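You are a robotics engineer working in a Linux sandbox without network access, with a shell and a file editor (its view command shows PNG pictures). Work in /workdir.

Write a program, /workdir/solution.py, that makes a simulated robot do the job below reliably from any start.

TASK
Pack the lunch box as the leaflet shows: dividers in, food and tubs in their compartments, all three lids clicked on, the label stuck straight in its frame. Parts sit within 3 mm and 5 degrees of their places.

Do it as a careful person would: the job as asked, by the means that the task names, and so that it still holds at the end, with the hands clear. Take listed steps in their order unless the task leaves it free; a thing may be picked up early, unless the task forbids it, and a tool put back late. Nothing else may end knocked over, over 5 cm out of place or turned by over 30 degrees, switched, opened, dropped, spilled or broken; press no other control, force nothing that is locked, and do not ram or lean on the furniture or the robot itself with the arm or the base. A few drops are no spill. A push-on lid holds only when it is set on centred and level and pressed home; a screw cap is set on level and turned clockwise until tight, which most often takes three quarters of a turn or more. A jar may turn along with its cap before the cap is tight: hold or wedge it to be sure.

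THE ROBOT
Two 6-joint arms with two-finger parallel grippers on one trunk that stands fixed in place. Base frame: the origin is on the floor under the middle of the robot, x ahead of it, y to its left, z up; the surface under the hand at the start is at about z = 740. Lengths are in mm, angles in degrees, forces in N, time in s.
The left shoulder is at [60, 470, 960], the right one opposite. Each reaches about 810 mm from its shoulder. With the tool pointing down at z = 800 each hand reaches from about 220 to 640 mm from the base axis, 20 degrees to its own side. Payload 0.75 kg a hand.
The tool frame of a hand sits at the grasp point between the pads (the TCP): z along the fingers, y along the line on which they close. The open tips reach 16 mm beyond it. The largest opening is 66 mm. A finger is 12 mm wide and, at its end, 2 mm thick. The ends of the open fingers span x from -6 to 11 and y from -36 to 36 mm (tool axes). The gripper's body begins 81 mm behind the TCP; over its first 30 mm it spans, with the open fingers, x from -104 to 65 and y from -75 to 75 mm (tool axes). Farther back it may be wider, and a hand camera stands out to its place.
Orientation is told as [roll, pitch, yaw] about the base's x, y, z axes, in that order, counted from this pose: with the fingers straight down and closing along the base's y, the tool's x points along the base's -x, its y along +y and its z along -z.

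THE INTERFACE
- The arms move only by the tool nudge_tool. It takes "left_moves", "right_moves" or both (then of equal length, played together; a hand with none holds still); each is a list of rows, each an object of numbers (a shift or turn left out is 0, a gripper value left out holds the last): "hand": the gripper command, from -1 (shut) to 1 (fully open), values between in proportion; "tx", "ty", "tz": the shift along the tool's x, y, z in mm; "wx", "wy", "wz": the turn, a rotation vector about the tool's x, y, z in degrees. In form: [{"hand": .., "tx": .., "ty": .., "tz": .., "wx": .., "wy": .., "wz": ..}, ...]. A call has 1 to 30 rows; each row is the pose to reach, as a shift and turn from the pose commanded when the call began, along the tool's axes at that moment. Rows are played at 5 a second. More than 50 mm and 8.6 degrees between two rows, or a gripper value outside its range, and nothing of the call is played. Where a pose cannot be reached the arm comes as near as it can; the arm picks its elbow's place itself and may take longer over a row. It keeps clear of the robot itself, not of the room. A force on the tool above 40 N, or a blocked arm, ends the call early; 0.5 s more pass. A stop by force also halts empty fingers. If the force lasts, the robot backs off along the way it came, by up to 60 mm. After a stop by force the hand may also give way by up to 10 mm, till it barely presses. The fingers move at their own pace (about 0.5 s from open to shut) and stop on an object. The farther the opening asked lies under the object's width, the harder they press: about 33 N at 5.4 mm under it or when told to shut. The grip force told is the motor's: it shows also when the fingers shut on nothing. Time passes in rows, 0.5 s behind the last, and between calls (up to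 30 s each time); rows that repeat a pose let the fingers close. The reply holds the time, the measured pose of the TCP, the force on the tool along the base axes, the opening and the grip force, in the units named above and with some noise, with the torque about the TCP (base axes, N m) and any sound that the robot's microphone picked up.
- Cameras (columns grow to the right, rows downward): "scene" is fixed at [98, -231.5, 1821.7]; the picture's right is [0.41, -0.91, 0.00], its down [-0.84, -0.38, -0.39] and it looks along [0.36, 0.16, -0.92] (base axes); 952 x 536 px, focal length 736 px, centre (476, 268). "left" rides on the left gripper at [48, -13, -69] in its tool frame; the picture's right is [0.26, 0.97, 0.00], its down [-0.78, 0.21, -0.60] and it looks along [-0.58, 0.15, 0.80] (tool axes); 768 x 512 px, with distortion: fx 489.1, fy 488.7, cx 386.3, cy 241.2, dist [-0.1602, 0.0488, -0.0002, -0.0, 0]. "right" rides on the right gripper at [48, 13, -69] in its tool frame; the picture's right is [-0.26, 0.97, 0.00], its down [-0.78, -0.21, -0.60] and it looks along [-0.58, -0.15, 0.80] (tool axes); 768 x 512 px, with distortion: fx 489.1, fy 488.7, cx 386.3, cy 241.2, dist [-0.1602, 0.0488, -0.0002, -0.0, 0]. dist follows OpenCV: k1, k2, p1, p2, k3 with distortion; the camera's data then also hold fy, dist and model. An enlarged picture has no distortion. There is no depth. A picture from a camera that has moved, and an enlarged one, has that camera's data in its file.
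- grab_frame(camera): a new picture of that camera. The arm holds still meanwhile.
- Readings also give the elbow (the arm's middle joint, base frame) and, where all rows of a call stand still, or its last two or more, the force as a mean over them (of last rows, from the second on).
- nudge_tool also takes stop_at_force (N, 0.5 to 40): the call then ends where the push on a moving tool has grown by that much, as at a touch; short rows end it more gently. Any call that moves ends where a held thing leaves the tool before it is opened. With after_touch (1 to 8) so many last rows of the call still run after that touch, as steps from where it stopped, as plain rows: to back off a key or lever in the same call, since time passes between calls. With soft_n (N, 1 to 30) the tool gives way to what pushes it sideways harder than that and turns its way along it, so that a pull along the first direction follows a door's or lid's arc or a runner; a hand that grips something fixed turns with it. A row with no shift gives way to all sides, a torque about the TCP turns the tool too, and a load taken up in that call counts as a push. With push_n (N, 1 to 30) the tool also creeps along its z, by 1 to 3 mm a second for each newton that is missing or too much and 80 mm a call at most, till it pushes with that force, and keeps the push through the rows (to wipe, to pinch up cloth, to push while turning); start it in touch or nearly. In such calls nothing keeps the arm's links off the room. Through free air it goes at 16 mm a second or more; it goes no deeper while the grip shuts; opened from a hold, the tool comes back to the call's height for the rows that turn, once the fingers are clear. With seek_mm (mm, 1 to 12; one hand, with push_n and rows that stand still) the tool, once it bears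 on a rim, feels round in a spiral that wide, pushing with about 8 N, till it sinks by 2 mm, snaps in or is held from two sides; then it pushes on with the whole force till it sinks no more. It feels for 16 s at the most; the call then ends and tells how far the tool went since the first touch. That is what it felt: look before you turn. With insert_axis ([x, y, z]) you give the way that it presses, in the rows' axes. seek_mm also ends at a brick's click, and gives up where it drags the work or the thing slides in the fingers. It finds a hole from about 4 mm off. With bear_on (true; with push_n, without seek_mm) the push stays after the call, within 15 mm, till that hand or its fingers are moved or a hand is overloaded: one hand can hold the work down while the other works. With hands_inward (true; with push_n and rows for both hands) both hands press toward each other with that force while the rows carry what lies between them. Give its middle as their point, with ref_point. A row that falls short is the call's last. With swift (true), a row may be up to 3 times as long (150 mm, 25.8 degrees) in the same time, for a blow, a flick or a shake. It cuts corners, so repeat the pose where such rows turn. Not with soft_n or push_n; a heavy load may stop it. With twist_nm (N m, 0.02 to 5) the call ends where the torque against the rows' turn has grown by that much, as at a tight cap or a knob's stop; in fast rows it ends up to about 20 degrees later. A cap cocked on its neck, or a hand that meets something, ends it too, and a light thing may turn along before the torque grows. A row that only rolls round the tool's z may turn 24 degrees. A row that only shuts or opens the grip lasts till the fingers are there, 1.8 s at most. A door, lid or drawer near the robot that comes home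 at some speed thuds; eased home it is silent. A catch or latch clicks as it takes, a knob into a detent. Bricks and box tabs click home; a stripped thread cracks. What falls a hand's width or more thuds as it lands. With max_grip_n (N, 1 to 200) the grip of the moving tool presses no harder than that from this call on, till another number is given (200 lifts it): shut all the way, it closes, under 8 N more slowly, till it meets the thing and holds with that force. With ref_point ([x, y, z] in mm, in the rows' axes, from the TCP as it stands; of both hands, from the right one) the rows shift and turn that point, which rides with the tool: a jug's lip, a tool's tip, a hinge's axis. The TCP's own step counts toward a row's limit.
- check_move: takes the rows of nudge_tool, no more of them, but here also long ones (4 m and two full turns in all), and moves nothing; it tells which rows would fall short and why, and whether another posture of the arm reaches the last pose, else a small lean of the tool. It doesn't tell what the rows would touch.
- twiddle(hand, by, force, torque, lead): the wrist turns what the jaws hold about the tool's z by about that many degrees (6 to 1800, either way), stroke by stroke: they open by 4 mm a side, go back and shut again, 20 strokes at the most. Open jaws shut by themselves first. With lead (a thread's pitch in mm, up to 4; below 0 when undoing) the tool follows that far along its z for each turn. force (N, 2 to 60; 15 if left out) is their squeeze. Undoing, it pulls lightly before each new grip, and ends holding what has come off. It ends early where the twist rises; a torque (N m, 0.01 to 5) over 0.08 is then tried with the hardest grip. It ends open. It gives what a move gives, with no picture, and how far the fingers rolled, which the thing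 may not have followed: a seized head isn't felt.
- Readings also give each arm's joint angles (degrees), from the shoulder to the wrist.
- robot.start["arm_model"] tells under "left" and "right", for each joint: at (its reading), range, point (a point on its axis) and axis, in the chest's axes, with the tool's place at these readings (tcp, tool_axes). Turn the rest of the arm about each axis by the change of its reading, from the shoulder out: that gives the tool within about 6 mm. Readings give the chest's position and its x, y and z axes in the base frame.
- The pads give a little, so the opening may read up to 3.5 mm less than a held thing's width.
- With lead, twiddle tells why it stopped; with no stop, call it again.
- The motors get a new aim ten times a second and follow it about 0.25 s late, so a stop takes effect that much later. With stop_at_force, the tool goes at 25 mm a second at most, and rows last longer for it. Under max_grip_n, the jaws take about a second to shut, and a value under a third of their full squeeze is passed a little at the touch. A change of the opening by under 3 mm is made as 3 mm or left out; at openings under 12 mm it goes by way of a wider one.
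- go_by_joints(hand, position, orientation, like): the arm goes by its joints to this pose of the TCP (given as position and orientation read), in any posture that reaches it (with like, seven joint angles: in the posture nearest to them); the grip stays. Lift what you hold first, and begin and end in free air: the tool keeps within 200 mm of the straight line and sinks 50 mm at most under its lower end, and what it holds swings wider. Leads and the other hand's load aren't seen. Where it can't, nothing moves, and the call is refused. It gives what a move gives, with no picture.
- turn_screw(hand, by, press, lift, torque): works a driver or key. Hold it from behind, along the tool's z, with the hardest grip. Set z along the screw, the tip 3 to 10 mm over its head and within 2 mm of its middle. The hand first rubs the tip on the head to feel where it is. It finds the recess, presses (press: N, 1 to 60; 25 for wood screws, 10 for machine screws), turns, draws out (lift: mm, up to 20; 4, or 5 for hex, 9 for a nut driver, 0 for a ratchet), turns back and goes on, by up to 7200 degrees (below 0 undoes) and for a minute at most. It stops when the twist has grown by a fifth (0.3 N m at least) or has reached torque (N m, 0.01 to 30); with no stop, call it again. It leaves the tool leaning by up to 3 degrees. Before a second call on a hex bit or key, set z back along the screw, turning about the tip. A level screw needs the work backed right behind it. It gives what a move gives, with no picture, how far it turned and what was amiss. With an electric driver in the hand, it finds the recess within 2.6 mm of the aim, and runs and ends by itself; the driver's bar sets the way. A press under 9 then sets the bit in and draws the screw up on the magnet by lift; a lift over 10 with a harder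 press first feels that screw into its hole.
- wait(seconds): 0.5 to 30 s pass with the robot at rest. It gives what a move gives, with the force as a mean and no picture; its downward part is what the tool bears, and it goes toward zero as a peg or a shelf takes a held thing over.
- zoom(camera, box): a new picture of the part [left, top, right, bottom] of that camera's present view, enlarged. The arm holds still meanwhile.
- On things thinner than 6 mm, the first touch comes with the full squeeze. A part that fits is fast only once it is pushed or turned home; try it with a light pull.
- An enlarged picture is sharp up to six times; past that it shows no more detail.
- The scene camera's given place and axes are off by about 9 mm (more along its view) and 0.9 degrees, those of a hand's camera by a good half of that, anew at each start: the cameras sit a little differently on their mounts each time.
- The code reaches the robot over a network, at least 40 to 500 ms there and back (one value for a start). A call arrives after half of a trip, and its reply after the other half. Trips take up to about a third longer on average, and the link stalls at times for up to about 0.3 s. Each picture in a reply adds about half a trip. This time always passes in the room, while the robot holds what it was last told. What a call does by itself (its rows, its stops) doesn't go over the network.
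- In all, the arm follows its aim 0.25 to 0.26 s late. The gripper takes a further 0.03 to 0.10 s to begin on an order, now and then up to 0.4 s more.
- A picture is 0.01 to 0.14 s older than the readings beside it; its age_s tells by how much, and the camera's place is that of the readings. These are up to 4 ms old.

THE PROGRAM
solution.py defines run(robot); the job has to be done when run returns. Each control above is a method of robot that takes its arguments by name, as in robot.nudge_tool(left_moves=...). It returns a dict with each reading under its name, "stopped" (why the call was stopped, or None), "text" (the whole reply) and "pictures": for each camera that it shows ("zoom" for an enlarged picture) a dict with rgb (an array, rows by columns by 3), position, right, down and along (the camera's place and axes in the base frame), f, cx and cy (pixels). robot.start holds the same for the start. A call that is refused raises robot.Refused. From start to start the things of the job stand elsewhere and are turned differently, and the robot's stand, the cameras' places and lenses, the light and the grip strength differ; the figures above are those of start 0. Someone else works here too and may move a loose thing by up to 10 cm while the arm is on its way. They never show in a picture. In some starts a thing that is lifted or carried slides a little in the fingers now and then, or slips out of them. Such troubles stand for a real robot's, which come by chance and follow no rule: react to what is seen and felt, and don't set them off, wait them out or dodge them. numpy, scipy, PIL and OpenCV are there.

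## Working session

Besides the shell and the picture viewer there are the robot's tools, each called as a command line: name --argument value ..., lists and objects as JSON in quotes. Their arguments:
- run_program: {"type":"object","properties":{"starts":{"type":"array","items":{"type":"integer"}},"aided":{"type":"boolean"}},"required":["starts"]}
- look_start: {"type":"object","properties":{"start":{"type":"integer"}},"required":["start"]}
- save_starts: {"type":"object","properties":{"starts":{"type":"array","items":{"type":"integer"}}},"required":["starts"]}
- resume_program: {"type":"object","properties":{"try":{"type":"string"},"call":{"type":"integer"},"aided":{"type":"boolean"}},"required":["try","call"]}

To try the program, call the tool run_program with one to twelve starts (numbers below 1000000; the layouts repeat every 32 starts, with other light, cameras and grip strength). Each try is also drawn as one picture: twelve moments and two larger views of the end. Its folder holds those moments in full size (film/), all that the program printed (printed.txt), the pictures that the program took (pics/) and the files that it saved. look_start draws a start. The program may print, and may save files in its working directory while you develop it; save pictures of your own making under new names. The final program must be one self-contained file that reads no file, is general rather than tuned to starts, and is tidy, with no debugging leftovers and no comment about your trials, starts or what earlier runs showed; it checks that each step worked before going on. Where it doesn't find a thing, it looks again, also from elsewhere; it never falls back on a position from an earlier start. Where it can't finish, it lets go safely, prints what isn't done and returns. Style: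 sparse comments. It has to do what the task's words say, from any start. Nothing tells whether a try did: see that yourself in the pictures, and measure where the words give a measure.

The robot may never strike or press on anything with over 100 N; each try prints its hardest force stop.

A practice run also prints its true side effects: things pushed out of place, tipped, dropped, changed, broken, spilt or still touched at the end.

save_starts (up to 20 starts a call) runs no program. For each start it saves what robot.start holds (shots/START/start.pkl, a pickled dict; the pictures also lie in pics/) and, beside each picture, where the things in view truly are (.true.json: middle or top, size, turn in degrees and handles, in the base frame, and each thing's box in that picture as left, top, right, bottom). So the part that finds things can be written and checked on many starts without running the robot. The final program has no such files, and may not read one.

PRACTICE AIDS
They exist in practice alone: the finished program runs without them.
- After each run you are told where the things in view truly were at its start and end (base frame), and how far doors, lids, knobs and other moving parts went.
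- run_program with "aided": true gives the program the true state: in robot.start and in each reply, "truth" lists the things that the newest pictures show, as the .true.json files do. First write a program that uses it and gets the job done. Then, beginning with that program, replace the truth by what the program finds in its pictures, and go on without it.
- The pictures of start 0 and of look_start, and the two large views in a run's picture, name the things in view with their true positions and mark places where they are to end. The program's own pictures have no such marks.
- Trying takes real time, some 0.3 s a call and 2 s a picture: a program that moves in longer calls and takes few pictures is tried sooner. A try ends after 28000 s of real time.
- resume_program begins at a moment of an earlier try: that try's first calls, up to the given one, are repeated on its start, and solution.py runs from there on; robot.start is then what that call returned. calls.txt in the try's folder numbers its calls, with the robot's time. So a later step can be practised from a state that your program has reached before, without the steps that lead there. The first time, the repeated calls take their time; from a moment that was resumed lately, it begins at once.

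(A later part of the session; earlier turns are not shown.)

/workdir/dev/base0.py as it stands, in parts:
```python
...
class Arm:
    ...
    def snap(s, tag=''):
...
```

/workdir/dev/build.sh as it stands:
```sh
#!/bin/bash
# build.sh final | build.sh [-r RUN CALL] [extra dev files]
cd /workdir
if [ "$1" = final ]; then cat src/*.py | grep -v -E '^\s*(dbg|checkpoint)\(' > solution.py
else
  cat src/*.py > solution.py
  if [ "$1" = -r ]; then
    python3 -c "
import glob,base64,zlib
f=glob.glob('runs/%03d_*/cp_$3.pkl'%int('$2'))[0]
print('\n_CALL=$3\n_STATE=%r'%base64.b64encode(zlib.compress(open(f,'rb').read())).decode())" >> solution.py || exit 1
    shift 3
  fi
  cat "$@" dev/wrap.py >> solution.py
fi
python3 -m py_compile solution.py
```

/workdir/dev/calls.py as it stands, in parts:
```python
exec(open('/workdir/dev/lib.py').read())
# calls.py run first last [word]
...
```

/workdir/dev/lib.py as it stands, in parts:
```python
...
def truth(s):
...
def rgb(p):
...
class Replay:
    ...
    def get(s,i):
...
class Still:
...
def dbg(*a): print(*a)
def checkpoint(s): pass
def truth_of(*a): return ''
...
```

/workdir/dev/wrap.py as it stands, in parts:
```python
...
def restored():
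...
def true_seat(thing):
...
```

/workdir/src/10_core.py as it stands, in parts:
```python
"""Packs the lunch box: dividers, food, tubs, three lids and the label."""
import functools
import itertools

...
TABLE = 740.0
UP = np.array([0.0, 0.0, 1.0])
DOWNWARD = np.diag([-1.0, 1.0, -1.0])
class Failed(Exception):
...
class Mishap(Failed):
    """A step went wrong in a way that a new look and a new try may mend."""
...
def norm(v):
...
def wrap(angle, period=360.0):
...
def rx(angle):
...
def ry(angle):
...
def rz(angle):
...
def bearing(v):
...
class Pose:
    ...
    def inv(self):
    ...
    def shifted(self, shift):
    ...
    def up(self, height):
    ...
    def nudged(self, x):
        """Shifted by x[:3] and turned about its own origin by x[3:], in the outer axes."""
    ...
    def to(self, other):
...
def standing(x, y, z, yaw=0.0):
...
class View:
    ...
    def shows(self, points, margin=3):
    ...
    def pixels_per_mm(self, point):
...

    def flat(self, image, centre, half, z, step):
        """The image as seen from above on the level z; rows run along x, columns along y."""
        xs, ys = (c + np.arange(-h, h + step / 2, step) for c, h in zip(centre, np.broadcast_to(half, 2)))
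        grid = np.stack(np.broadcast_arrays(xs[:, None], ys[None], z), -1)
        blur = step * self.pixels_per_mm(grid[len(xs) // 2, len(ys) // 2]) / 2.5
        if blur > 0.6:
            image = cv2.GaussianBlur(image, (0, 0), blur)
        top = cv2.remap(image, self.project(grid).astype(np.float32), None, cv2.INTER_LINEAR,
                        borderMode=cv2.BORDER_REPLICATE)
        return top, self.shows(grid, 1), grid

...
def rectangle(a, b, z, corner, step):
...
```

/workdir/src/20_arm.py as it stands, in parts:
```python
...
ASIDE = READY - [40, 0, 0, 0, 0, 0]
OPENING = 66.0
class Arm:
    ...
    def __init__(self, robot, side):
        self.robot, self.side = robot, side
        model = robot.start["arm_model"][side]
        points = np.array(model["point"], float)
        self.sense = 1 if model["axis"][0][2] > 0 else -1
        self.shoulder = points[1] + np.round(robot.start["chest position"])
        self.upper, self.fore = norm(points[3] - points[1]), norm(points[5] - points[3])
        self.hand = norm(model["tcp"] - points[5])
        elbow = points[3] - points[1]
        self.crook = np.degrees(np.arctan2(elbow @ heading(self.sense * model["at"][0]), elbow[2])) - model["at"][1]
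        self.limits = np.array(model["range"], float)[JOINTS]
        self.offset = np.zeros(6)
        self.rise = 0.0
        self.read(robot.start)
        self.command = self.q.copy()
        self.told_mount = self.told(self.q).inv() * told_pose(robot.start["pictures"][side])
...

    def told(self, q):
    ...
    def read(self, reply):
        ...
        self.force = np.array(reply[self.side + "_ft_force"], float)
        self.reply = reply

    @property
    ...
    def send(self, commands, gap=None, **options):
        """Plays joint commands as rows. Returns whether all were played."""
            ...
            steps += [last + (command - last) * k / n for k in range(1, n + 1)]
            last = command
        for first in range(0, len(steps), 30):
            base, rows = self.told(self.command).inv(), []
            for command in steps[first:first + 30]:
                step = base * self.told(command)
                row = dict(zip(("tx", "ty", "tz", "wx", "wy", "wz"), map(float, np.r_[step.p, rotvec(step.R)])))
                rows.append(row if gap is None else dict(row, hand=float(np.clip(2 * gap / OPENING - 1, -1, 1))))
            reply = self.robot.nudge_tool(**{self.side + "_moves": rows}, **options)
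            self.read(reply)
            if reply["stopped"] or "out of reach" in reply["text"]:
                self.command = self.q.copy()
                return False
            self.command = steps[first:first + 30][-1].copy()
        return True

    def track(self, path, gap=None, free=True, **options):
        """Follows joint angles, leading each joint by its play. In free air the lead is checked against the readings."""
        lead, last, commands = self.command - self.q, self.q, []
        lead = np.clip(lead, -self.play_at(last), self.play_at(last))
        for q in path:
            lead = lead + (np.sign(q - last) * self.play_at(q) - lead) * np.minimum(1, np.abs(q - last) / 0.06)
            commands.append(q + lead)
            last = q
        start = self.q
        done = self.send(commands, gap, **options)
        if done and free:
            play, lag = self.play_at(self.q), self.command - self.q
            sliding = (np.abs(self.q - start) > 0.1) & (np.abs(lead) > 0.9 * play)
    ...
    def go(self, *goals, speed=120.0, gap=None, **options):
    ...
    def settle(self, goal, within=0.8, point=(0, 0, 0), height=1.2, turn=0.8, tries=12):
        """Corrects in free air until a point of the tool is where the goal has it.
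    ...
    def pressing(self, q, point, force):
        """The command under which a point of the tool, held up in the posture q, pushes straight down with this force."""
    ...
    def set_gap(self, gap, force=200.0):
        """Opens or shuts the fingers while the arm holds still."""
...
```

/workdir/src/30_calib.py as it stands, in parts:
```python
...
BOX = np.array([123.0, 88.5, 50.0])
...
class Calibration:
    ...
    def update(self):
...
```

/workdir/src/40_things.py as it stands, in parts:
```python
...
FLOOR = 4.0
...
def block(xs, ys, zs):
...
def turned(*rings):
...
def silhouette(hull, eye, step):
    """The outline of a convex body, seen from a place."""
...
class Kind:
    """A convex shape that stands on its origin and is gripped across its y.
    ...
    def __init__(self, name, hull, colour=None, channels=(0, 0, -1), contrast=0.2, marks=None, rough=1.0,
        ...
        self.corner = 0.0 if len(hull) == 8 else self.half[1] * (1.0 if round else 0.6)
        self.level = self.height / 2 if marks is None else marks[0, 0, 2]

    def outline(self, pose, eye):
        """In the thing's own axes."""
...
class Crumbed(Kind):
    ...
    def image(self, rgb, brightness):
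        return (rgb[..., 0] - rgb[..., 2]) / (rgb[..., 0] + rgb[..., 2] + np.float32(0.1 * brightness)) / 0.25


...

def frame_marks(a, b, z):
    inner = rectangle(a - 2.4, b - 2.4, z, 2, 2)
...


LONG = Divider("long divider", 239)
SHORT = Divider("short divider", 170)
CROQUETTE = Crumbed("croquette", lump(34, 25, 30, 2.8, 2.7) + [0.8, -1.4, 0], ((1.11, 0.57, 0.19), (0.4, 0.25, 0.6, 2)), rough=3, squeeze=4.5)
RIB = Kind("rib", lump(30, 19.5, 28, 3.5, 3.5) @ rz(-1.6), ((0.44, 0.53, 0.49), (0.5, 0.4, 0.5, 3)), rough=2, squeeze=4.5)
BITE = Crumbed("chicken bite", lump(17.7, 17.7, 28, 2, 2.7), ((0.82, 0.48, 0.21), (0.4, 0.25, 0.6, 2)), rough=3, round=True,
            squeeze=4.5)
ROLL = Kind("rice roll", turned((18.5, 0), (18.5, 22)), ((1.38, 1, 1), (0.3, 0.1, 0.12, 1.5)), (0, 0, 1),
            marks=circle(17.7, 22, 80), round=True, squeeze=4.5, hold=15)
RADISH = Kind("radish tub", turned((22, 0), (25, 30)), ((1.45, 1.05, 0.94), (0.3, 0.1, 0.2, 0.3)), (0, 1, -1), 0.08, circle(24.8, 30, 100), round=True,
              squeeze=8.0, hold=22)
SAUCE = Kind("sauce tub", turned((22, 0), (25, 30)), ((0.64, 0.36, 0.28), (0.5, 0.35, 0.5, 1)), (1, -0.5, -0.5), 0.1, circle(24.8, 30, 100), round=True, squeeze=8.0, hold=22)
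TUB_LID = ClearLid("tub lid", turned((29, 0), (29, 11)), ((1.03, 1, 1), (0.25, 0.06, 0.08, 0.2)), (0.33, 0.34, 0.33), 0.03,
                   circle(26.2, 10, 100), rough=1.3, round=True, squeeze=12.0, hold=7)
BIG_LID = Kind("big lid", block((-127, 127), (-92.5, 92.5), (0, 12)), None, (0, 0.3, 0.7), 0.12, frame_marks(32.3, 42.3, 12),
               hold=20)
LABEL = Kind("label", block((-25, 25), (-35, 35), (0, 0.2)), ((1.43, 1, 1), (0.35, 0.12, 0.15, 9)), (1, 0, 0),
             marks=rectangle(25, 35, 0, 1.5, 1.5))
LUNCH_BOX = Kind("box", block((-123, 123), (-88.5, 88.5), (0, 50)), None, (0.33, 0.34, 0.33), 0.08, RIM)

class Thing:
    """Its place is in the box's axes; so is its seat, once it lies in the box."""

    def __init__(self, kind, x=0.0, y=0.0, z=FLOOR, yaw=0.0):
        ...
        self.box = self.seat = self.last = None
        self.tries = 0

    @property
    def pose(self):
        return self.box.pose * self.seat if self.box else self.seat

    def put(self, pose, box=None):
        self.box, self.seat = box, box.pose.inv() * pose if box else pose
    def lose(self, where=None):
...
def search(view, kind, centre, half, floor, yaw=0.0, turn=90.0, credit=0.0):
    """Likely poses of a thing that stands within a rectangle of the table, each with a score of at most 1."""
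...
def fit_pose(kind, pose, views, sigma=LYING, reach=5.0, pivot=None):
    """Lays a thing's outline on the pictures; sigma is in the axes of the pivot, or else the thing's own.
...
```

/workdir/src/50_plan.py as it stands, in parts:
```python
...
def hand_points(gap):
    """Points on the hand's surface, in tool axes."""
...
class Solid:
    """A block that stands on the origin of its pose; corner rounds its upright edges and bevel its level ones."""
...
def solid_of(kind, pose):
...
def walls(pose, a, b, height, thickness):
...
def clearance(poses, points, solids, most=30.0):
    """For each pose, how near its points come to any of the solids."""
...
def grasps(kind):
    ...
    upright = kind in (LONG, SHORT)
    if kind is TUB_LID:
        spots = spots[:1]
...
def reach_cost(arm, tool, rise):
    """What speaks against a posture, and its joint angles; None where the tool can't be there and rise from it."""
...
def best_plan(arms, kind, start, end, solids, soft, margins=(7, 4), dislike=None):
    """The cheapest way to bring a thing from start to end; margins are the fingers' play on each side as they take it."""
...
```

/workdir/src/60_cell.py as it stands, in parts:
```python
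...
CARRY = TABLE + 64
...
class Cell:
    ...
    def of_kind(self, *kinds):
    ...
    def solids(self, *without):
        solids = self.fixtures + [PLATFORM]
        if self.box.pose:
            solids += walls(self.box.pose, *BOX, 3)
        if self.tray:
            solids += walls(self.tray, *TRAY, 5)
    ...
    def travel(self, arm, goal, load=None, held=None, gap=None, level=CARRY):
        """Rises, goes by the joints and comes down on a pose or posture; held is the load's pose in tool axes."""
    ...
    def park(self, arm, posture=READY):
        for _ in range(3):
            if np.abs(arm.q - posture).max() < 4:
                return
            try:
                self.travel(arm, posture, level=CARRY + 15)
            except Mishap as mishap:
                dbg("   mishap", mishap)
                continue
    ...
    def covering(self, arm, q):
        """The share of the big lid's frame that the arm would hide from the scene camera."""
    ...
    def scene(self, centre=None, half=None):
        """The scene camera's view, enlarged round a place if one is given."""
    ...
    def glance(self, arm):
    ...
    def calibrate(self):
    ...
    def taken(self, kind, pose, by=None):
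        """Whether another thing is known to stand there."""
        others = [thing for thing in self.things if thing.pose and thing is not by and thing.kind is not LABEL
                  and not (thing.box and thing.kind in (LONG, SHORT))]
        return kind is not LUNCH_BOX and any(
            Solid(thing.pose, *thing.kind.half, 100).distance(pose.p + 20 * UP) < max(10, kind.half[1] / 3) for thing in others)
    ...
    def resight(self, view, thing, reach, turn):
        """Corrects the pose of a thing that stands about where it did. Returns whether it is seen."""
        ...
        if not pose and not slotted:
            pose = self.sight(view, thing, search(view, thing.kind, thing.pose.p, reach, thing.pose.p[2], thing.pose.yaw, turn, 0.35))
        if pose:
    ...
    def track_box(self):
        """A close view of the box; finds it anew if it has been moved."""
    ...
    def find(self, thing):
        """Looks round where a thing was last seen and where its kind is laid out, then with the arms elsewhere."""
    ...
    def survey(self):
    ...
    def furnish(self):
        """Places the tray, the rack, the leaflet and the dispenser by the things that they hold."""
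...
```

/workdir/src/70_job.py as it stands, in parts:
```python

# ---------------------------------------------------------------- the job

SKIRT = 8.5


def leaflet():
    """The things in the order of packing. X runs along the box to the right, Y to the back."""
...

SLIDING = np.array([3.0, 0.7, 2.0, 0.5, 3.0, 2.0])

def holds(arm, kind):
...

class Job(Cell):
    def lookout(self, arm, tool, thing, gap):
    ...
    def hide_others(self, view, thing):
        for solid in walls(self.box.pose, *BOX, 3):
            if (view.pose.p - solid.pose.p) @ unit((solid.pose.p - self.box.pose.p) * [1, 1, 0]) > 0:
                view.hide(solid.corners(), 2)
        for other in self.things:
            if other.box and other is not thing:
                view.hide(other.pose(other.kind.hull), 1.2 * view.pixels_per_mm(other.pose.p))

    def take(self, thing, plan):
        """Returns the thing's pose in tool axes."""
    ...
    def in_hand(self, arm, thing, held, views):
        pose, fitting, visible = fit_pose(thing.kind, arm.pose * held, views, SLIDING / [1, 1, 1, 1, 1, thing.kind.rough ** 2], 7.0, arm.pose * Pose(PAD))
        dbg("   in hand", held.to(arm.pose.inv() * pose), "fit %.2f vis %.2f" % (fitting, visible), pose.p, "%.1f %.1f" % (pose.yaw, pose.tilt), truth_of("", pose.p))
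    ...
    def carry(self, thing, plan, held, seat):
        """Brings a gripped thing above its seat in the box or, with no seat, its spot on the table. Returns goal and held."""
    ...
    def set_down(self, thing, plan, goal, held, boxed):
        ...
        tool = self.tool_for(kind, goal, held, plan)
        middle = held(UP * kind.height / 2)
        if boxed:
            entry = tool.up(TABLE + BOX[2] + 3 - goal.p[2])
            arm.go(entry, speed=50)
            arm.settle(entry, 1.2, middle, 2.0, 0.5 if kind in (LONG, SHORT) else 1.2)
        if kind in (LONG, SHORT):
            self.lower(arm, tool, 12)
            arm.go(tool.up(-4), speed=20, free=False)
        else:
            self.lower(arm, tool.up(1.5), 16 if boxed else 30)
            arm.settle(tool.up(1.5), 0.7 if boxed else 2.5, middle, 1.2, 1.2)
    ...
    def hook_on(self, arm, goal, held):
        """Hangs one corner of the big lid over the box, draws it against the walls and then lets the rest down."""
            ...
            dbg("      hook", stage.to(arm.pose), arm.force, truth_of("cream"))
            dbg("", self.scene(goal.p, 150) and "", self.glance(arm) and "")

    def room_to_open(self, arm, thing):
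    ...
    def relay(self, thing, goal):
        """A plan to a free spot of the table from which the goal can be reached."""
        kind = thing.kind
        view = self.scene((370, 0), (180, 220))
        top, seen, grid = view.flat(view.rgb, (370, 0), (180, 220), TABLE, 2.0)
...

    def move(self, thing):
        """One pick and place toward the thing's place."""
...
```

```bash
cd /workdir && python3 - <<'E'
import re
def sub(path, old, new, count=1):
    s=open(path).read()
    assert s.count(old)>=1, (path, old)
    assert count!=1 or s.count(old)==1, (path, old, s.count(old))
    open(path,'w').write(s.replace(old,new))
open('dev/ed.py','w').write('''def sub(path, old, new):
    path = __import__('glob').glob('/workdir/src/%s*.py' % path)[0] if len(path) == 2 else path
    s = open(path).read()
    assert s.count(old) == 1, (path, old, s.count(old))
    open(path, 'w').write(s.replace(old, new))
''')
exec(open('dev/ed.py').read())
sub('10','import functools\n','import copy\nimport functools\n')
sub('10','''    def flat(self, image, centre''','''    def ridges(self, width, point):
        """A copy that keeps only what is brighter than its ground and, near a point, narrower than this."""
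        view, size = copy.copy(self), 2 * int(width * self.pixels_per_mm(point) / 2) + 1
        view.rgb = cv2.morphologyEx(self.rgb, cv2.MORPH_TOPHAT, cv2.getStructuringElement(cv2.MORPH_ELLIPSE, (size, size)))
        return view

    def flat(self, image, centre''')
sub('20','''        self.rise = 0.0
''','''        self.rise = 0.0
        self.snaps = 0
''')
sub('20','''        self.reply = reply
''','''        self.snaps += "snap" in str(reply.get("heard"))
        self.reply = reply
''')
sub('20','''            last = command
        for first in range(0, len(steps), 30):
''','''            last = command
        over = next((k for k, q in enumerate(steps) if q[4] * self.command[4] < 0), None)
        if over is None:
            return self.play_rows(steps, gap, options)
        bent = [k for k, q in enumerate(steps) if abs(q[4]) > 8]
        before = max([k for k in bent if k < over], default=-1)
        after = min([k for k in bent if k >= over], default=len(steps) - 1)
        return (self.play_rows(steps[:before + 1], gap, options) and self.flip_wrist(steps[after])
                and self.send(steps[after + 1:], gap, **options))

    def flip_wrist(self, q):
        """Passes the stretched wrist, where rows don't say which way it shall bend."""
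        pose = self.told(q)
        M = pose.R @ DOWNWARD
        angles = np.degrees([np.arctan2(M[2, 1], M[2, 2]), -np.arcsin(M[2, 0]), np.arctan2(M[1, 0], M[0, 0])])
        try:
            self.read(self.robot.go_by_joints(hand=self.side, position=pose.p.tolist(), orientation=angles.tolist(),
                                              like=np.insert(q, 2, 0.0).tolist()))
        except self.robot.Refused:
            return False
        done = not self.reply["stopped"] and np.abs(self.q - q).max() < 20
        self.command = q.copy() if done else self.q.copy()
        return done

    def play_rows(self, steps, gap, options):
        for first in range(0, len(steps), 30):
''')
sub('40','''        self.level = self.height / 2 if marks is None else marks[0, 0, 2]
''','''        self.level = self.height / 2 if marks is None else marks[0, 0, 2]
        self.boxed = self
''')
sub('40','''def frame_marks(''','''class Lidded(Kind):
    """A clear lid over the box, known by being cooler in colour than all round it."""

    def __init__(self, name, hull, hold):
        super().__init__(name, hull, rough=1.3, round=True, squeeze=12.0, hold=hold)
        self.level = self.height - 5.5

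    def outline(self, pose, eye):
        return silhouette(self.hull[self.hull[:, 2] >= self.height - 11], pose.inv()(eye), 1.5)

    def image(self, rgb, brightness):
        return -vividness(rgb, 2, brightness) / 0.05


class Band(Kind):
    """The label's red band, without its lettering."""

    def image(self, rgb, brightness):
        return cv2.morphologyEx(vividness(rgb, 1, brightness), cv2.MORPH_CLOSE, np.ones((9, 9))).clip(0.15) / 0.25


def vividness(rgb, channel, brightness):
    return (rgb[..., 0] - rgb[..., channel]) / (rgb[..., 0] + rgb[..., channel] + np.float32(0.1 * brightness))


def frame_marks(''')
sub('40','''        return (rgb[..., 0] - rgb[..., 2]) / (rgb[..., 0] + rgb[..., 2] + np.float32(0.1 * brightness)) / 0.25
''','''        return vividness(rgb, 2, brightness) / 0.25
''')
sub('40','''BIG_LID = Kind(''','''TUB_LID.boxed = Lidded("tub lid", TUB_LID.hull, TUB_LID.hold)
CAPPED_TUB = Lidded("closed tub", turned((22, 0), (29, 24), (29, 35)), 31)
BIG_LID = Kind(''')
sub('40','''LUNCH_BOX = Kind(''','''BAND = Band("band", block((-25, 25), (-8.55, 8.55), (0, 0.2)), marks=rectangle(25, 8.55, 0, 1, 1))
CLOSED_BOX = Kind("box", block((-127, 127), (-92.5, 92.5), (0, 53.5)), None, BIG_LID.channels, BIG_LID.contrast,
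                  frame_marks(32.3, 42.3, 53.5))
LUNCH_BOX = Kind(''')
sub('40','''    def put(self, pose, box=None):''','''    @property
    def look(self):
        return self.kind.boxed if self.box else self.kind

    def put(self, pose, box=None):''')
sub('50','    if kind is TUB_LID:','    if kind in (TUB_LID, CAPPED_TUB):')
sub('60','''        if self.box.pose:
            solids += walls(self.box.pose, *BOX, 3)
''','''        if self.box.kind is CLOSED_BOX:
            solids += [solid_of(CLOSED_BOX, self.box.pose)]
            solids += [Solid(self.box.pose * Pose([x, 0, CLOSED_BOX.height]), 7, 42, 16) for x in (-80, 80)]
        elif self.box.pose:
            solids += walls(self.box.pose, *BOX, 3)
''')
sub('60','''thing is not by and thing.kind is not LABEL
                  and not''','''thing is not by and abs(thing.pose.p[2] - pose.p[2]) < 15
                  and not''')
sub('60','''        return kind is not LUNCH_BOX and any(''','''        return by is not self.box and any(''')
sub('60','''        kind = thing.kind
        for score, pose in candidates[:8]:''','''        kind = thing.look
        for score, pose in candidates[:8]:''')
sub('60','search(view, thing.kind, thing.pose.p, reach,','search(view, thing.look, thing.pose.p, reach,')
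sub('60','''        for _ in range(3):
            view = self.scene(self.box.pose.p, 105 + 35 * np.abs(self.box.pose.R[:2, 0]))
            if self.resight(view, self.box, 12, 4):
                return view
            self.resight(self.scene(self.box.pose.p, 260), self.box, 130, 50)
        raise Mishap("the box isn't in sight")
''','''        for attempt in range(4):
            view = self.scene(self.box.pose.p, 105 + 35 * np.abs(self.box.pose.R[:2, 0]))
            if self.resight(view, self.box, 12, 4):
                return view
            for arm in self.arms * (attempt == 1):
                self.park(arm, ASIDE)
            self.resight(self.scene(self.box.pose.p, 260), self.box, 130, 50)
        raise Failed("the box isn't to be found")
''')
s=open('src/70_job.py').read()
a=s.index('def leaflet'); b=s.index('SLIDING =')
s=s[:a]+s[b:]
s=s.replace('# ---------------------------------------------------------------- the job\n\nSKIRT = 8.5\n\n\n','# ---------------------------------------------------------------- pick and place\n\nSKIRT = 8.5\n').replace('class Job(Cell):','class Packer(Cell):')
open('src/70_job.py','w').write(s)
sub('70','''        for solid in walls(self.box.pose, *BOX, 3):
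            if (view''','''        for solid in walls(self.box.pose, *BOX, 3):
            if thing.kind is not BIG_LID and (view''')
sub('70','''            if other.box and other is not thing:
                view.hide''','''            if other.box and other is not thing and other.seat.p[2] + other.kind.height > thing.seat.p[2] + 10:
                view.hide''')
sub('70','fit_pose(thing.kind, arm.pose * held, views','fit_pose(thing.kind.boxed, arm.pose * held, views')
sub('70','''        middle = held(UP * kind.height / 2)
        if boxed:
''','''        middle = held(UP * kind.height / 2)
        if kind is BIG_LID:
            self.hook_on(arm, goal, held)
            arm.set_gap(30)
            return thing.put(goal, self.box)
        if boxed and kind is TUB_LID:
            arm.go(tool.up(9), speed=50)
            arm.settle(tool.up(9), 0.5, middle, 1.2, 1.0)
        elif boxed:
''')
sub('70','''            dbg("", self.scene(goal.p, 150) and "", self.glance(arm) and "")
''','')
s=open('src/70_job.py').read()
a=s.index('    def move(self, thing):')
s=s[:a]+'''    def move(self, thing, aside=False):
        """One pick and place toward the thing's place, or to a spot aside. Returns whether it went to its place."""
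        kind, goal = thing.kind, self.box.pose * thing.place
        plan = not aside and best_plan(self.arms, kind, thing.pose, goal, self.solids(thing), self.leaflet,
                                       (4, 2.5) if thing.box and kind is not BIG_LID else (7, 4),
                                       (lambda arm, q: 10 * self.covering(arm, q)) if kind is BIG_LID else None)
        boxed = True
        if (not plan or plan.cost > 12) and kind not in (LONG, SHORT, BIG_LID):
            relay = self.relay(thing, goal)
            if relay and (not plan or relay[0] + 6 < plan.cost):
                plan, boxed = relay[1], False
        if not plan:
            raise Failed("the %s can't be brought to its place" % kind.name)
        dbg(thing.kind.name, plan.arm.side, "boxed" if boxed else "relay", "cost %.1f lean %.0f" % (plan.cost, 180 - plan.taking.tilt), plan.end.p, plan.arm.joints(thing.pose * plan.taking), plan.arm.joints(plan.end * plan.hanging))
        held = self.take(thing, plan)
        self.deliver(thing, plan, held, boxed)
        self.park(plan.arm)
        return boxed

    def deliver(self, thing, plan, held, boxed):
        arm, seat = plan.arm, self.box.pose.inv() * plan.end if boxed else None
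        thing.lose()
        for _ in range(5):
            try:
                goal, held = self.carry(thing, plan, held, seat)
                return self.set_down(thing, plan, goal, held, boxed)
            except Mishap as mishap:
                dbg("   mishap", mishap)
                if not holds(arm, thing.kind):
                    thing.lose(arm.pose.p)
                    raise
        raise Failed("the %s doesn't go into its place" % thing.kind.name)

    def fetch(self, thing, aside=False):
        """Goes on until a thing has been set down at its place, or aside."""
        while True:
            checkpoint(self)
            thing.tries += 1
            if thing.tries > 12:
                raise Failed("the %s isn't in its place" % thing.kind.name)
            try:
                if not thing.pose:
                    self.find(thing)
                if not thing.box:
                    self.update(thing)
                if self.move(thing, aside) or aside:
                    return
            except Mishap as mishap:
                dbg("   mishap", mishap)
                for arm in self.arms:
                    self.park(arm)

    def inspect(self):
        """Measures where the things in the box lie."""
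        view = self.track_box()
        blocked = view.hidden.copy()
        for thing in self.things:
            if thing.box:
                view.hidden = blocked.copy()
                if thing.kind not in (LONG, SHORT):
                    self.hide_others(view, thing)
                seen = self.resight(view, thing, 8, 2 if thing.kind.half[0] > 50 else 12)
                dbg("   lies", thing.kind.name, seen, thing.place.to(thing.seat)[[0, 1]], "%.1f" % wrap(thing.seat.yaw - thing.place.yaw, 180), true_seat(thing))
                if not seen and self.shown(view, thing):
                    thing.lose()

    def shown(self, view, thing):
        return view.shows(thing.pose(thing.look.outline(thing.pose, view.pose.p)[0])).mean() > 0.4

    def pack(self, things):
        """Moves the things in their order until all lie in their places."""
        while True:
            amiss = [thing for thing in things if thing.miss()[0] > 2.3 + 0.2 * thing.placings or thing.miss()[1] > 4]
            if not amiss:
                return
            amiss[0].placings += bool(amiss[0].box)
            self.fetch(amiss[0])
            self.inspect()
'''
open('src/70_job.py','w').write(s)
sub('40','        self.tries = 0\n','        self.tries = self.placings = 0\n')
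open('src/80_lids.py','w').write('''

# ---------------------------------------------------------------- lids and label

TIP = np.array([2.5, 0.0, 16.2])
# The label bends at its thirds; it is pinched this deep at its near end.
FOLD, DEPTH = 70 / 3, 10.5


def pinch(turn, flip):
    """The tool's pose about the label's near fold."""
    R = rz(90 + turn) @ np.array([[0.0, 0, 1], [1, 0, 0], [0, 1, 0]]) @ rz(flip)
    return Pose([0, DEPTH - FOLD, 0], R) * Pose(-TIP)


def peeling(label, grip, slope):
    """The opening and the tool's poses before the label, round its end, with that end bent up, and lifted."""
    gap, fold = 8 * np.tan(np.radians(slope)) + 14, label * Pose([0, FOLD - 35, 0], rx(-slope))
    around = fold * Pose(rx(slope) @ [0, -FOLD, 0] + [0, FOLD + 8 - DEPTH, gap / 2 - 7]) * grip
    return gap, around * Pose([0, 0, -22]), around, fold * grip, (fold * grip).up(22)


def laying(frame, grip, steep, slope):
    """The tool's pose at which the label's far edge lies on its line and its far third has this slope.

    Below zero that third lies flat and the middle one comes down too.
    """
    far, middle = max(slope, 0), max((steep + 1.9 * slope) / 2.9, 2)
    return frame * Pose([0, 35, 0] + (rx(-far) + rx(-middle)) @ [0, -FOLD, 0], rx(-steep)) * grip


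def level(pose, z):
    return standing(*pose.p[:2], z, pose.yaw)


class Job(Packer):
    def fingertips(self, point):
        """The arm and the tool's pose that best put the shut fingers on a point from above."""
        options = []
        for arm, pitch in itertools.product(self.arms, (0, 10, 20, 30)):
            tool = Pose(point, rz(bearing(point - arm.shoulder)) @ ry(-pitch) @ DOWNWARD) * Pose(-TIP)
            found = reach_cost(arm, tool, 40)
            if found:
                options.append((found[0] + pitch / 4, len(options), arm, tool))
        if not options:
            raise Failed("no hand reaches the place to press")
        return min(options)[2:]

    def poise(self, point):
        arm, tool = self.fingertips(point)
        self.travel(arm, tool.up(22), gap=0, level=CARRY + 15)
        arm.go(tool.up(7), speed=40)
        arm.settle(tool.up(7), 1.0, TIP, 1.5, 1.5)
        return arm, tool

    def press(self, point):
        """Presses harder and harder on a point until something snaps."""
        arm, tool = self.poise(point)
        q, snaps = arm.joints(tool, arm.q, 0.5, 0.0), arm.snaps
        for force in range(0, 55, 5):
            start, end = arm.command, arm.pressing(q, TIP, force)
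            done = arm.send([start + (end - start) * part for part in (0.4, 0.8, 1.0)])
            dbg("      press", force, tool.to(arm.pose), arm.force)
            if arm.snaps > snaps or not done:
                break
        arm.send([arm.pressing(q, TIP, 0)] * done + [q])
        arm.go(tool.up(20), speed=50)
        self.park(arm)

    def clicked_on(self, lid):
        """Sets a lid on and presses it. Returns whether it was heard to snap."""
        snaps = sum(arm.snaps for arm in self.arms)
        self.fetch(lid)
        view = self.track_box() if lid.kind is TUB_LID else self.scene(lid.pose.p, 140)
        seen = self.resight(view, lid, 10, 4)
        dbg("   lid lies", seen, lid.place.to(lid.seat), true_seat(lid))
        if lid.miss()[0] < (5 if lid.kind is TUB_LID else 20):
            self.press(lid.pose(UP * lid.kind.height))
        return sum(arm.snaps for arm in self.arms) > snaps

    def cap(self, tub, contents):
        """Clicks a round lid on a tub; from then on the two are one thing."""
        lid = self.of_kind(TUB_LID)[0]
        for _ in range(5):
            lid.place = tub.seat.up(25.5)
            if self.clicked_on(lid):
                self.things.remove(lid)
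                tub.kind, tub.seat = CAPPED_TUB, level(lid.seat, FLOOR)
                self.inspect()
                return self.pack(contents)
            self.fetch(lid, aside=True)
            self.inspect()
            self.pack(contents)
        raise Failed("the lid doesn't click on the %s" % tub.kind.name)

    def close(self):
        """Clicks the big lid on; from then on the box is known by the lid's frame."""
        lid = self.of_kind(BIG_LID)[0]
        for _ in range(5):
            if self.clicked_on(lid):
                yaw = self.box.pose.yaw
                self.things = self.of_kind(LABEL)
                self.box.kind = CLOSED_BOX
                self.box.put(standing(*lid.pose.p[:2], TABLE, yaw + wrap(lid.pose.yaw - yaw, 180)))
                return
        raise Failed("the big lid doesn't click on")

    def frame(self):
        return self.box.pose.up(CLOSED_BOX.height)

    def label_plan(self, label):
        """The arm, its grip, and how steep the label's end is as it is taken and as it is laid."""
        solids = self.solids(label) + [Solid(standing(0, 0, 0), 2000, 2000, TABLE)]

        def cost(arm, tools, gap):
            joints = [arm.joints(tool, None, 10, 6) for tool in tools]
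            span = min(norm(tool([0, 0, -arm.hand]) - arm.shoulder) for tool in tools)
            if any(q is None for q in joints) or span < 220 or np.ptp(joints, axis=0).max() > 70:
                return np.inf
            points = hand_points(round(gap))
            room = clearance(tools, points[points[:, 2] < -25], solids).min()
            bend = min(abs(q[4]) for q in joints)
            if room < 6 or bend < 11:
                return np.inf
            return max(0, 18 - room) ** 2 / 12 + max(0, 22 - bend) ** 2 / 15 + max(0, 235 - span) / 5 + (joints[0][5] / 150) ** 4

        options = []
        for arm, turn, flip in itertools.product(self.arms, (0, -12, 12, -24, 24), (180, 0)):
            grip = pinch(turn, flip)
            takes = [(cost(arm, poses, gap) + ((slope - 25) / 14) ** 2, slope) for slope in range(15, 66, 5)
                     for gap, *poses in [peeling(label.pose, grip, slope)]]
            lays = [(cost(arm, [laying(self.frame(), grip, steep, slope) for slope in (steep, -90)], 8)
                     + ((steep - 55) / 14) ** 2, steep) for steep in range(45, 86, 5)]
            options.append((min(takes)[0] + min(lays)[0] + (turn / 12) ** 2, len(options), arm, grip, min(takes)[1], min(lays)[1]))
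        dbg("label plan", min(options)[:2], min(options)[4:])
        if min(options)[0] == np.inf:
            raise Failed("the label can't be brought to its frame")
        return min(options)[2:]

    def peel(self, label, arm, grip, slope):
        gap, before = peeling(label.pose, grip, slope)[:2]
        self.travel(arm, before, gap=gap, level=CARRY + 30)
        pose, fitting, visible = fit_pose(LABEL, label.pose, [self.glance(arm)], [4, 4, 3, 0.5, 0.5, 2], 9.0)
        dbg("   label", label.pose.to(pose), "fit %.2f vis %.2f" % (fitting, visible), truth_of("label"))
        if fitting < 0.6 or visible < 0.25:
            raise Mishap("the label isn't where it was")
        _, before, around, bent, lifted = peeling(pose, grip, slope)
        arm.go(before, speed=30)
        arm.settle(before, 1.5, TIP, 1.5, 1.5)
        arm.go(around, bent, speed=25)
        arm.settle(bent, 1.5, TIP, 1.5, 1.5)
        arm.set_gap(0)
        arm.go(lifted, speed=20, free=False)

    def label_seen(self, view, frame, slope):
        """Where the frame is in a view and, in its axes, where the label would come to lie; or None."""
        lines = view.ridges(6, frame.p)
        found = search(lines, CLOSED_BOX, frame.p, 10, frame.p[2] - CLOSED_BOX.height, frame.yaw, 3)
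        if not found:
            return None
        pivot = found[0][1].up(CLOSED_BOX.height)
        box, fitting, visible = fit_pose(CLOSED_BOX, found[0][1], [lines], [4, 4, 2.5, 0.7, 0.7, 3], 2.5, pivot)
        frame = box * Pose(UP * CLOSED_BOX.height)
        edge = Pose([0, BAND.half[1], 0])
        band = frame * Pose([0, 35, 0], rx(-slope)) * edge.inv()
        found = search(view, BAND, band.p, 16, band.p[2], band.yaw, 12)
        dbg("      frame", frame.p, "%.1f fit %.2f vis %.2f" % (frame.yaw, fitting, visible), [round(score, 2) for score, _ in found[:3]])
        if not found or fitting < 0.6 or visible < 0.25:
            return None
        line = frame * level(frame.inv() * found[0][1] * edge, 0)
        tilted = Pose(R=rx(-slope)) * edge.inv()
        band, fitting, visible = fit_pose(BAND, line * tilted, [view], [4, 4, 0.4, 5 if slope else 1, 1, 5], 3.0, line)
        miss = level(frame.inv() * band * edge, 0) * Pose([0, -35, 0])
        dbg("      band", miss.p, "%.1f tilt %.0f fit %.2f vis %.2f" % (miss.yaw, band.tilt, fitting, visible), truth_of("label"), truth_of("cream"))
        return (frame, miss) if fitting > 0.7 and visible > 0.4 else None

    def steer(self, arm, aim, tool, slope):
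        """Returns the aim that would bring the label into its frame, and how far the label is off, as a share of what is allowed."""
        reached = arm.pose * tool.inv() * aim
        near = self.label_seen(self.glance(arm), aim, slope)
        seen = [near, self.label_seen(self.scene(aim.p, 70), self.frame(), slope)]
        misses = [Pose().to(entry[1]) for entry in seen if entry]
        if not misses:
            raise Mishap("the label isn't seen over its frame")
        miss = np.mean(misses, 0)
        height = (aim.p[2] + near[0].p[2]) / 2 if near else aim.p[2]
        return level(reached, height) * Pose().nudged(miss).inv(), max(norm(miss[:2]) / 3, abs(miss[5]) / 5)

    def lay(self, label, arm, grip, steep):
        """Steers the label while only its far edge touches, lowers it, and lets go once it lies right."""
        aim = self.frame()
        held = (Pose([0, FOLD - 35, 0]) * grip).inv()
        self.travel(arm, laying(aim, grip, steep, steep).up(10), label, held, level=CARRY + 30)
        for attempt in range(4):
            for step in range(5):
                tool = laying(aim, grip, steep, 14)
                arm.go(laying(aim, grip, steep, 30), tool, speed=25) if not step else arm.go(tool, speed=15)
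                arm.settle(tool, 0.7, TIP, 1.0, 0.8)
                aim, off = self.steer(arm, aim, tool, 14)
                if off < 0.3:
                    break
            tool = laying(aim, grip, steep, -90)
            arm.go(*(laying(aim, grip, steep, slope) for slope in (6, 0, -12)), tool, speed=15, free=False)
            better, off = self.steer(arm, aim, tool, 0)
            if off < 0.55 + 0.1 * attempt or attempt == 3:
                break
            arm.go(*(laying(aim, grip, steep, slope) for slope in (-12, 0, 14)), speed=15, free=False)
            aim = better
        arm.set_gap(8)
        away = tool.shifted(aim.R @ [0, -9, 0]) * Pose([0, 0, -12])
        arm.go(away, away.up(25), speed=20)
        label.put(self.frame(), self.box)

    def rub_down(self):
        spots = [self.frame()([x, y, 0]) for y in (FOLD, 0, -FOLD) for x in (-12, 12)]
        arm, first = self.poise(spots[0])
        commands = []
        for spot in spots:
            tool = first.shifted(spot - spots[0])
            above, q = (arm.joints(tool.up(height), arm.q, 0.5, 0.0) for height in (8, 0))
            commands += [above] * 2 + [arm.pressing(q, TIP, force) for force in (0, 6, 10, 10, 10, 0)] + [above]
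        arm.send(commands)
        arm.go(tool.up(25), speed=50)
        self.park(arm)

    def stick(self):
        label = self.of_kind(LABEL)[0]
        for _ in range(4):
            checkpoint(self)
            try:
                self.track_box()
                self.update(label)
                arm, grip, slope, steep = self.label_plan(label)
                self.peel(label, arm, grip, slope)
                self.lay(label, arm, grip, steep)
                break
            except Mishap as mishap:
                dbg("   mishap", mishap)
                for arm in self.arms:
                    self.park(arm)
        else:
            raise Failed("the label isn't on the lid")
        self.rub_down()
        seen = self.label_seen(self.track_box(), self.frame(), 0)
        if not seen or norm(seen[1].p) > 3 or abs(seen[1].yaw) > 5:
            raise Failed("the label isn't seen to lie straight in its frame")

    def let_go(self):
        """Sets down whatever a hand still holds and takes the hands away."""
        for arm in self.arms:
            try:
                if arm.gap == 0 and arm.width > 0.8:
                    arm.go(arm.pose.up(TABLE + 8 - arm.pose(TIP)[2]), speed=25, free=False, stop_at_force=8)
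                    arm.set_gap(min(OPENING, arm.width + 12))
                self.park(arm)
            except Failed:
                continue

    def run(self):
        contents = [thing for thing in self.things if thing.kind not in (TUB_LID, BIG_LID, LABEL)]
        self.calibrate()
        self.survey()
        for arm in self.arms:
            self.park(arm)
        self.pack(contents)
        for tub in self.of_kind(RADISH, SAUCE):
            self.cap(tub, contents)
        self.close()
        self.stick()


def leaflet():
    """The things in the order of packing. X runs along the box to the right, Y to the back."""
    return [Thing(LONG), Thing(SHORT, -40, yaw=90), Thing(SHORT, 40, yaw=90),
            Thing(CROQUETTE, -80, 43), Thing(RIB, 0, 43),
            Thing(BITE, 61, 61.5), Thing(BITE, 100, 61.5), Thing(BITE, 80.5, 25),
            Thing(ROLL, -80, -63), Thing(ROLL, -80, -23),
            Thing(RADISH, 0, -43), Thing(SAUCE, 80, -43), Thing(TUB_LID), Thing(TUB_LID),
            Thing(BIG_LID, z=BOX[2] - SKIRT), Thing(LABEL)]


def run(robot):
    job = Job(robot, leaflet())
    try:
        job.run()
        print("The lunch box is packed, closed and labelled.")
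    except (Failed, robot.Refused) as reason:
        print("Not finished: %s." % reason)
        job.let_go()
''')
E
grep -n "yaw" src/30_calib.py | head; cat > dev/t_label.py <<'E'
exec(open('/workdir/dev/lib.py').read())
import time
for st in range(32):
    T=truth(st); c=Job(Still(start(st)),leaflet())
    b=[t for t in T if t['name'].endswith('lunch box')][0]; l=[t for t in T if 'label' in t['name']]
    yaw=b['yaw'] if abs(wrap(b['yaw']+90))<45 or abs(b['yaw'])<45 else wrap(b['yaw']+180)
    c.box.kind=CLOSED_BOX; c.box.put(standing(*b['centre'][:2],TABLE,yaw))
    lab=c.things[-1]; c.things=[lab]; lab.put(standing(*l[0]['centre'][:2],815.5,l[0]['yaw'])); c.furnish()
    print(st,end=' '); t=time.time()
    try: arm,grip,slope,steep=c.label_plan(lab)
    except Failed as e: print(e); continue
    print('      ',arm.joints(peeling(lab.pose,grip,slope)[2]).round(),arm.joints(laying(c.frame(),grip,steep,0)).round(),'%.1f s'%(time.time()-t))
E
python3 dev/t_label.py | paste - - | cut -c1-200
```

```text
211:    for yaw in range(-90, 90, 3):
212:        beyond = (np.abs(offsets @ rz(yaw))[..., :2] - BOX[:2]).max(-1)
217:            best = (score.max(), standing(*grid.reshape(-1, 3)[score.argmax(), :2], TABLE, yaw))
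0 label plan (np.float64(0.11487218735324481), 0) (25, 55)	       [  1.  30. 132.  -8. -47. -87.] [ 56.  27. 108. -53.  38.   9.] 0.2 s
1 label plan (np.float64(1.3632436118906657), 2) (25, 60)	       [  27.   28.  142.   49.  -58. -104.] [ 67.  28. 104. -36.  62.  15.] 0.2 s
2 label plan (np.float64(0.38135779127645564), 0) (30, 55)	       [  31.   23.  142.   49.  -50. -103.] [ 63.  16. 127. -64.  33.  23.] 0.2 s
3 label plan (np.float64(0.2710071618140205), 0) (25, 55)	       [  25.   31.  130.   57.  -53. -108.] [ 63.  26. 109. -51.  45.  19.] 0.2 s
4 label plan (np.float64(3.89198039073994), 2) (40, 70)	       [  30.   17.  143.   69.  -41. -124.] [ 66.  23. 108. -30.  52. -11.] 0.2 s
5 label plan (np.float64(3.3709831018867464), 0) (40, 75)	       [ -9.  17. 141. -16. -28. -82.] [ 53.   6. 134. -21.  32. -25.] 0.2 s
6 label plan (np.float64(5.330497600629787), 4) (45, 75)	       [-26.  14. 142. -61. -30. -49.] [ 47.   9. 130.  -5.  22. -43.] 0.2 s
7 label plan (np.float64(0.08307377802022306), 0) (25, 55)	       [ -4.  32. 126. -24. -45. -80.] [ 69.  34.  95. -44.  55.  19.] 0.2 s
8 label plan (np.float64(1.8834060208811874), 5) (35, 55)	       [-17.  20. 142. -54. -44. 115.] [ 25.  23. 117.  54.  46. -12.] 0.2 s
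9 label plan (np.float64(0.04663467091922654), 0) (25, 55)	       [-20.  31. 127. -59. -52. -70.] [ 65.  30. 103. -48.  48.  17.] 0.2 s
10 label plan (np.float64(4.206824377348244), 4) (40, 75)	       [ -5.  17. 141. -59. -37. -56.] [ 64.  23. 106. -11.  33. -26.] 0.2 s
11 label plan (np.float64(0.624602561674189), 1) (25, 45)	       [  8.  33. 124.  10. -42.  86.] [ 46.  17. 137.  59. -26.  57.] 0.2 s
12 label plan (np.float64(2.107188778535913), 0) (40, 60)	       [  21.   16.  144.   70.  -40. -115.] [ 58.  12. 132. -55.  30.  13.] 0.2 s
13 label plan (np.float64(2.3091365296810658), 0) (25, 75)	       [  28.   30.  131.   59.  -54. -108.] [ 65.  23. 106. -19.  49.  -2.] 0.2 s
14 label plan (np.float64(0.44814312224497804), 1) (25, 55)	       [-20.  37. 111. -72. -50. 123.] [ 26.  25. 111.  54.  38. -12.] 0.2 s
15 label plan (np.float64(0.036017201995335), 0) (25, 55)	       [-31.  32. 125. -74. -56. -66.] [ 55.  10. 138. -72.  30.  30.] 0.2 s
16 label plan (np.float64(1.3034326467076098), 1) (40, 55)	       [ 11.  16. 142.  24. -30.  79.] [ 29.  18. 125.  63.  32. -20.] 0.2 s
17 label plan (np.float64(0.2127808966322317), 0) (25, 55)	       [  32.   28.  137.   48.  -55. -102.] [ 62.  25. 111. -53.  40.  15.] 0.2 s
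18 label plan (np.float64(0.14852792678442633), 0) (25, 55)	       [  5.  32. 127.   8. -43. -93.] [ 48.  24. 113. -57.  30.   5.] 0.2 s
19 label plan (np.float64(0.18042380158934376), 0) (25, 55)	       [ 43.  28. 139.  32. -53. -98.] [ 73.  40.  83. -43.  54.   8.] 0.2 s
20 label plan (np.float64(1.6853848999111967), 4) (35, 60)	       [  0.  20. 142. -29. -40. -71.] [ 60.  14. 129. -60.  27.  30.] 0.2 s
21 label plan (np.float64(0.04447250531913088), 1) (25, 55)	       [ 11.  33. 123.  55. -49.  69.] [ 15.  19. 123.  52.  46. -31.] 0.2 s
22 label plan (np.float64(0.1167865110079305), 0) (25, 55)	       [  6.  28. 137.  -9. -51. -88.] [ 65.  32.  99. -48.  46.  11.] 0.2 s
23 label plan (np.float64(3.0486616127403243), 2) (35, 70)	       [  29.   20.  142.   59.  -45. -116.] [ 68.  31.  95. -28.  57. -15.] 0.2 s
24 label plan (np.float64(0.34414521048897506), 0) (25, 55)	       [  29.   33.  124.   69.  -54. -114.] [ 65.  26. 111. -53.  41.  16.] 0.2 s
25 label plan (np.float64(0.06005829187872785), 0) (25, 55)	       [-25.  29. 137. -66. -58. -75.] [ 61.  19. 123. -62.  33.  19.] 0.2 s
26 label plan (np.float64(0.22975480089598357), 0) (25, 55)	       [   2.   36.  114.   27.  -38. -104.] [ 52.  20. 121. -57.  40.  23.] 0.2 s
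27 label plan (np.float64(0.1300628319202353), 0) (25, 55)	       [  4.  28. 137.   0. -51. -90.] [ 56.  16. 128. -65.  31.  22.] 0.2 s
28 label plan (np.float64(1.0229723408615878), 0) (30, 55)	       [  23.   35.  111.   81.  -48. -129.] [ 51.  25. 111. -55.  35.   9.] 0.2 s
29 label plan (np.float64(0.05824769341164061), 0) (25, 55)	       [-15.  31. 129. -48. -50. -74.] [ 66.  24. 113. -54.  40.  17.] 0.2 s
30 label plan (np.float64(1.48658770403401), 0) (35, 65)	       [ 17.  20. 142.  16. -37. -96.] [ 58.  13. 127. -41.  29.  -7.] 0.2 s
31 label plan (np.float64(6.6543044538651355), 2) (50, 70)	       [  29.   11.  142.   62.  -22. -140.] [ 71.  41.  76. -24.  71.  -7.] 0.2 s
```

```bash
cd /workdir && python3 - <<'E'
exec(open('dev/ed.py').read())
sub('30','range(-90, 90, 3)','range(-135, 45, 3)')
E
cat > dev/x_common.py <<'E'


def boot(robot):
    c = restored()
    if c:
        for a in c.arms:
            a.read(robot.start)
        for t in c.things + [c.box]:
            t.tries = 0
            for k, v in vars(Thing(LUNCH_BOX)).items():
                if not hasattr(t, k): setattr(t, k, v)
    else:
        c = Job(robot, leaflet()); c.calibrate(); dbg('box', c.box.pose.p, c.box.pose.yaw, truth_of('cream lunch'), [a.white for a in c.arms], c.scene_white)
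        c.survey()
        for t in c.things:
            if not t.pose: dbg(t.kind.name, 'MISSING')
        for a in c.arms: c.park(a)
    return c
E
cat > dev/x_close.py <<'E'


def run(robot):
    c = boot(robot)
    if c.box.kind is LUNCH_BOX: c.close()
    c.stick()
    dbg('END', truth_of('label'), truth_of('cream'))
E
dev/build.sh dev/x_common.py dev/x_close.py
```

```text
(no output)
```

run_program --starts '[2,31]' --aided true

```text
start 2: the program ran to its end; ended at 293 s after 123 calls; force stops 0; side effects: lb label is still touched; picture: runs/033_start2/film.png
truly, at the start (base frame, mm): cream lunch box middle [348.0, -179.0, 765.0], turned -86.0 degrees; long divider middle [564.0, -134.0, 766.0], turned -89.0 degrees; short divider middle [494.0, -136.0, 766.0], turned -89.0 degrees; short divider middle [529.0, -135.0, 766.0], turned -89.0 degrees; small croquette middle [323.0, 278.0, 759.0], turned -85.0 degrees; glazed rib middle [332.0, 178.0, 758.0], turned -85.0 degrees; rice roll slice middle [340.0, 83.0, 755.0], turned -85.0 degrees; rice roll slice middle [264.0, 77.0, 755.0], turned -85.0 degrees; chicken bite middle [245.0, 276.0, 758.0], turned -85.0 degrees; chicken bite middle [251.0, 209.0, 758.0], turned -85.0 degrees; chicken bite middle [256.0, 142.0, 758.0], turned -85.0 degrees; radish tub middle [486.0, 236.0, 755.0], turned 91.0 degrees; sauce tub middle [589.0, 236.0, 755.0], turned -17.0 degrees; lunch box label middle [482.0, -386.0, 815.0], turned -101.0 degrees; round tub lid middle [452.0, 28.0, 745.0], turned -165.0 degrees; round tub lid middle [547.0, 131.0, 745.0], turned 150.0 degrees
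truly, at the end (base frame, mm): cream lunch box middle [347.0, -181.0, 765.0], turned -86.0 degrees; long divider middle [564.0, -134.0, 766.0], turned -89.0 degrees; short divider middle [494.0, -136.0, 766.0], turned -89.0 degrees; short divider middle [529.0, -135.0, 766.0], turned -89.0 degrees; small croquette middle [323.0, 278.0, 759.0], turned -85.0 degrees; glazed rib middle [332.0, 178.0, 758.0], turned -85.0 degrees; rice roll slice middle [340.0, 83.0, 755.0], turned -85.0 degrees; rice roll slice middle [264.0, 77.0, 755.0], turned -85.0 degrees; chicken bite middle [245.0, 276.0, 758.0], turned -85.0 degrees; chicken bite middle [251.0, 209.0, 758.0], turned -85.0 degrees; chicken bite middle [256.0, 142.0, 758.0], turned -85.0 degrees; radish tub middle [486.0, 236.0, 755.0], turned 91.0 degrees; sauce tub middle [589.0, 236.0, 755.0], turned -17.0 degrees; lunch box label middle [276.0, -533.0, 1021.0], turned 168.0 degrees; round tub lid middle [452.0, 28.0, 745.0], turned -165.0 degrees; round tub lid middle [547.0, 131.0, 745.0], turned 150.0 degrees
on.py", line 1955, in stick
    arm, grip, slope, steep = self.label_plan(label)
                              ~~~~~~~~~~~~~~~^^^^^^^
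  File "solution.py", line 1859, in label_plan
    raise Failed("the label can't be brought to its frame")
<run_path>.Failed: the label can't be brought to its frame

start 31: the program ran to its end; ended at 293 s after 138 calls; force stops 0; side effects: lb label is still touched; picture: runs/033_start31/film.png
truly, at the start (base frame, mm): cream lunch box middle [313.0, -39.0, 765.0], turned -91.0 degrees; long divider middle [588.0, -81.0, 766.0], turned -88.0 degrees; short divider middle [518.0, -84.0, 766.0], turned -88.0 degrees; short divider middle [553.0, -82.0, 766.0], turned -88.0 degrees; small croquette middle [295.0, 384.0, 759.0], turned -84.0 degrees; glazed rib middle [306.0, 285.0, 758.0], turned -84.0 degrees; rice roll slice middle [316.0, 190.0, 755.0], turned -84.0 degrees; rice roll slice middle [241.0, 182.0, 755.0], turned -84.0 degrees; chicken bite middle [217.0, 380.0, 758.0], turned -84.0 degrees; chicken bite middle [224.0, 313.0, 758.0], turned -84.0 degrees; chicken bite middle [232.0, 246.0, 758.0], turned -84.0 degrees; radish tub middle [539.0, 278.0, 755.0], turned -69.0 degrees; sauce tub middle [457.0, 340.0, 755.0], turned -73.0 degrees; lunch box label middle [447.0, -345.0, 815.0], turned -73.0 degrees; round tub lid middle [545.0, 97.0, 745.0], turned 8.0 degrees; round tub lid middle [430.0, 184.0, 745.0], turned -163.0 degrees
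truly, at the end (base frame, mm): cream lunch box middle [311.0, -40.0, 765.0], turned -91.0 degrees; long divider middle [588.0, -81.0, 766.0], turned -88.0 degrees; short divider middle [518.0, -84.0, 766.0], turned -88.0 degrees; short divider middle [553.0, -82.0, 766.0], turned -88.0 degrees; small croquette middle [295.0, 384.0, 759.0], turned -84.0 degrees; glazed rib middle [306.0, 285.0, 758.0], turned -84.0 degrees; rice roll slice middle [316.0, 190.0, 755.0], turned -84.0 degrees; rice roll slice middle [241.0, 182.0, 755.0], turned -84.0 degrees; chicken bite middle [217.0, 380.0, 758.0], turned -84.0 degrees; chicken bite middle [224.0, 313.0, 758.0], turned -84.0 degrees; chicken bite middle [232.0, 246.0, 758.0], turned -84.0 degrees; radish tub middle [539.0, 278.0, 755.0], turned -69.0 degrees; sauce tub middle [457.0, 340.0, 755.0], turned -73.0 degrees; lunch box label middle [194.0, -646.0, 1019.0], turned 128.0 degrees; round tub lid middle [545.0, 97.0, 745.0], turned 8.0 degrees; round tub lid middle [430.0, 184.0, 745.0], turned -163.0 degrees
ne 1954, in stick
    self.update(label)
    ~~~~~~~~~~~^^^^^^^
  File "solution.py", line 1416, in update
    self.find(other)
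    ~~~~~~~~~^^^^^^^
  File "solution.py", line 1404, in find
    raise Failed("the %s isn't to be found" % thing.kind.name)
<run_path>.Failed: the label isn't to be found
```

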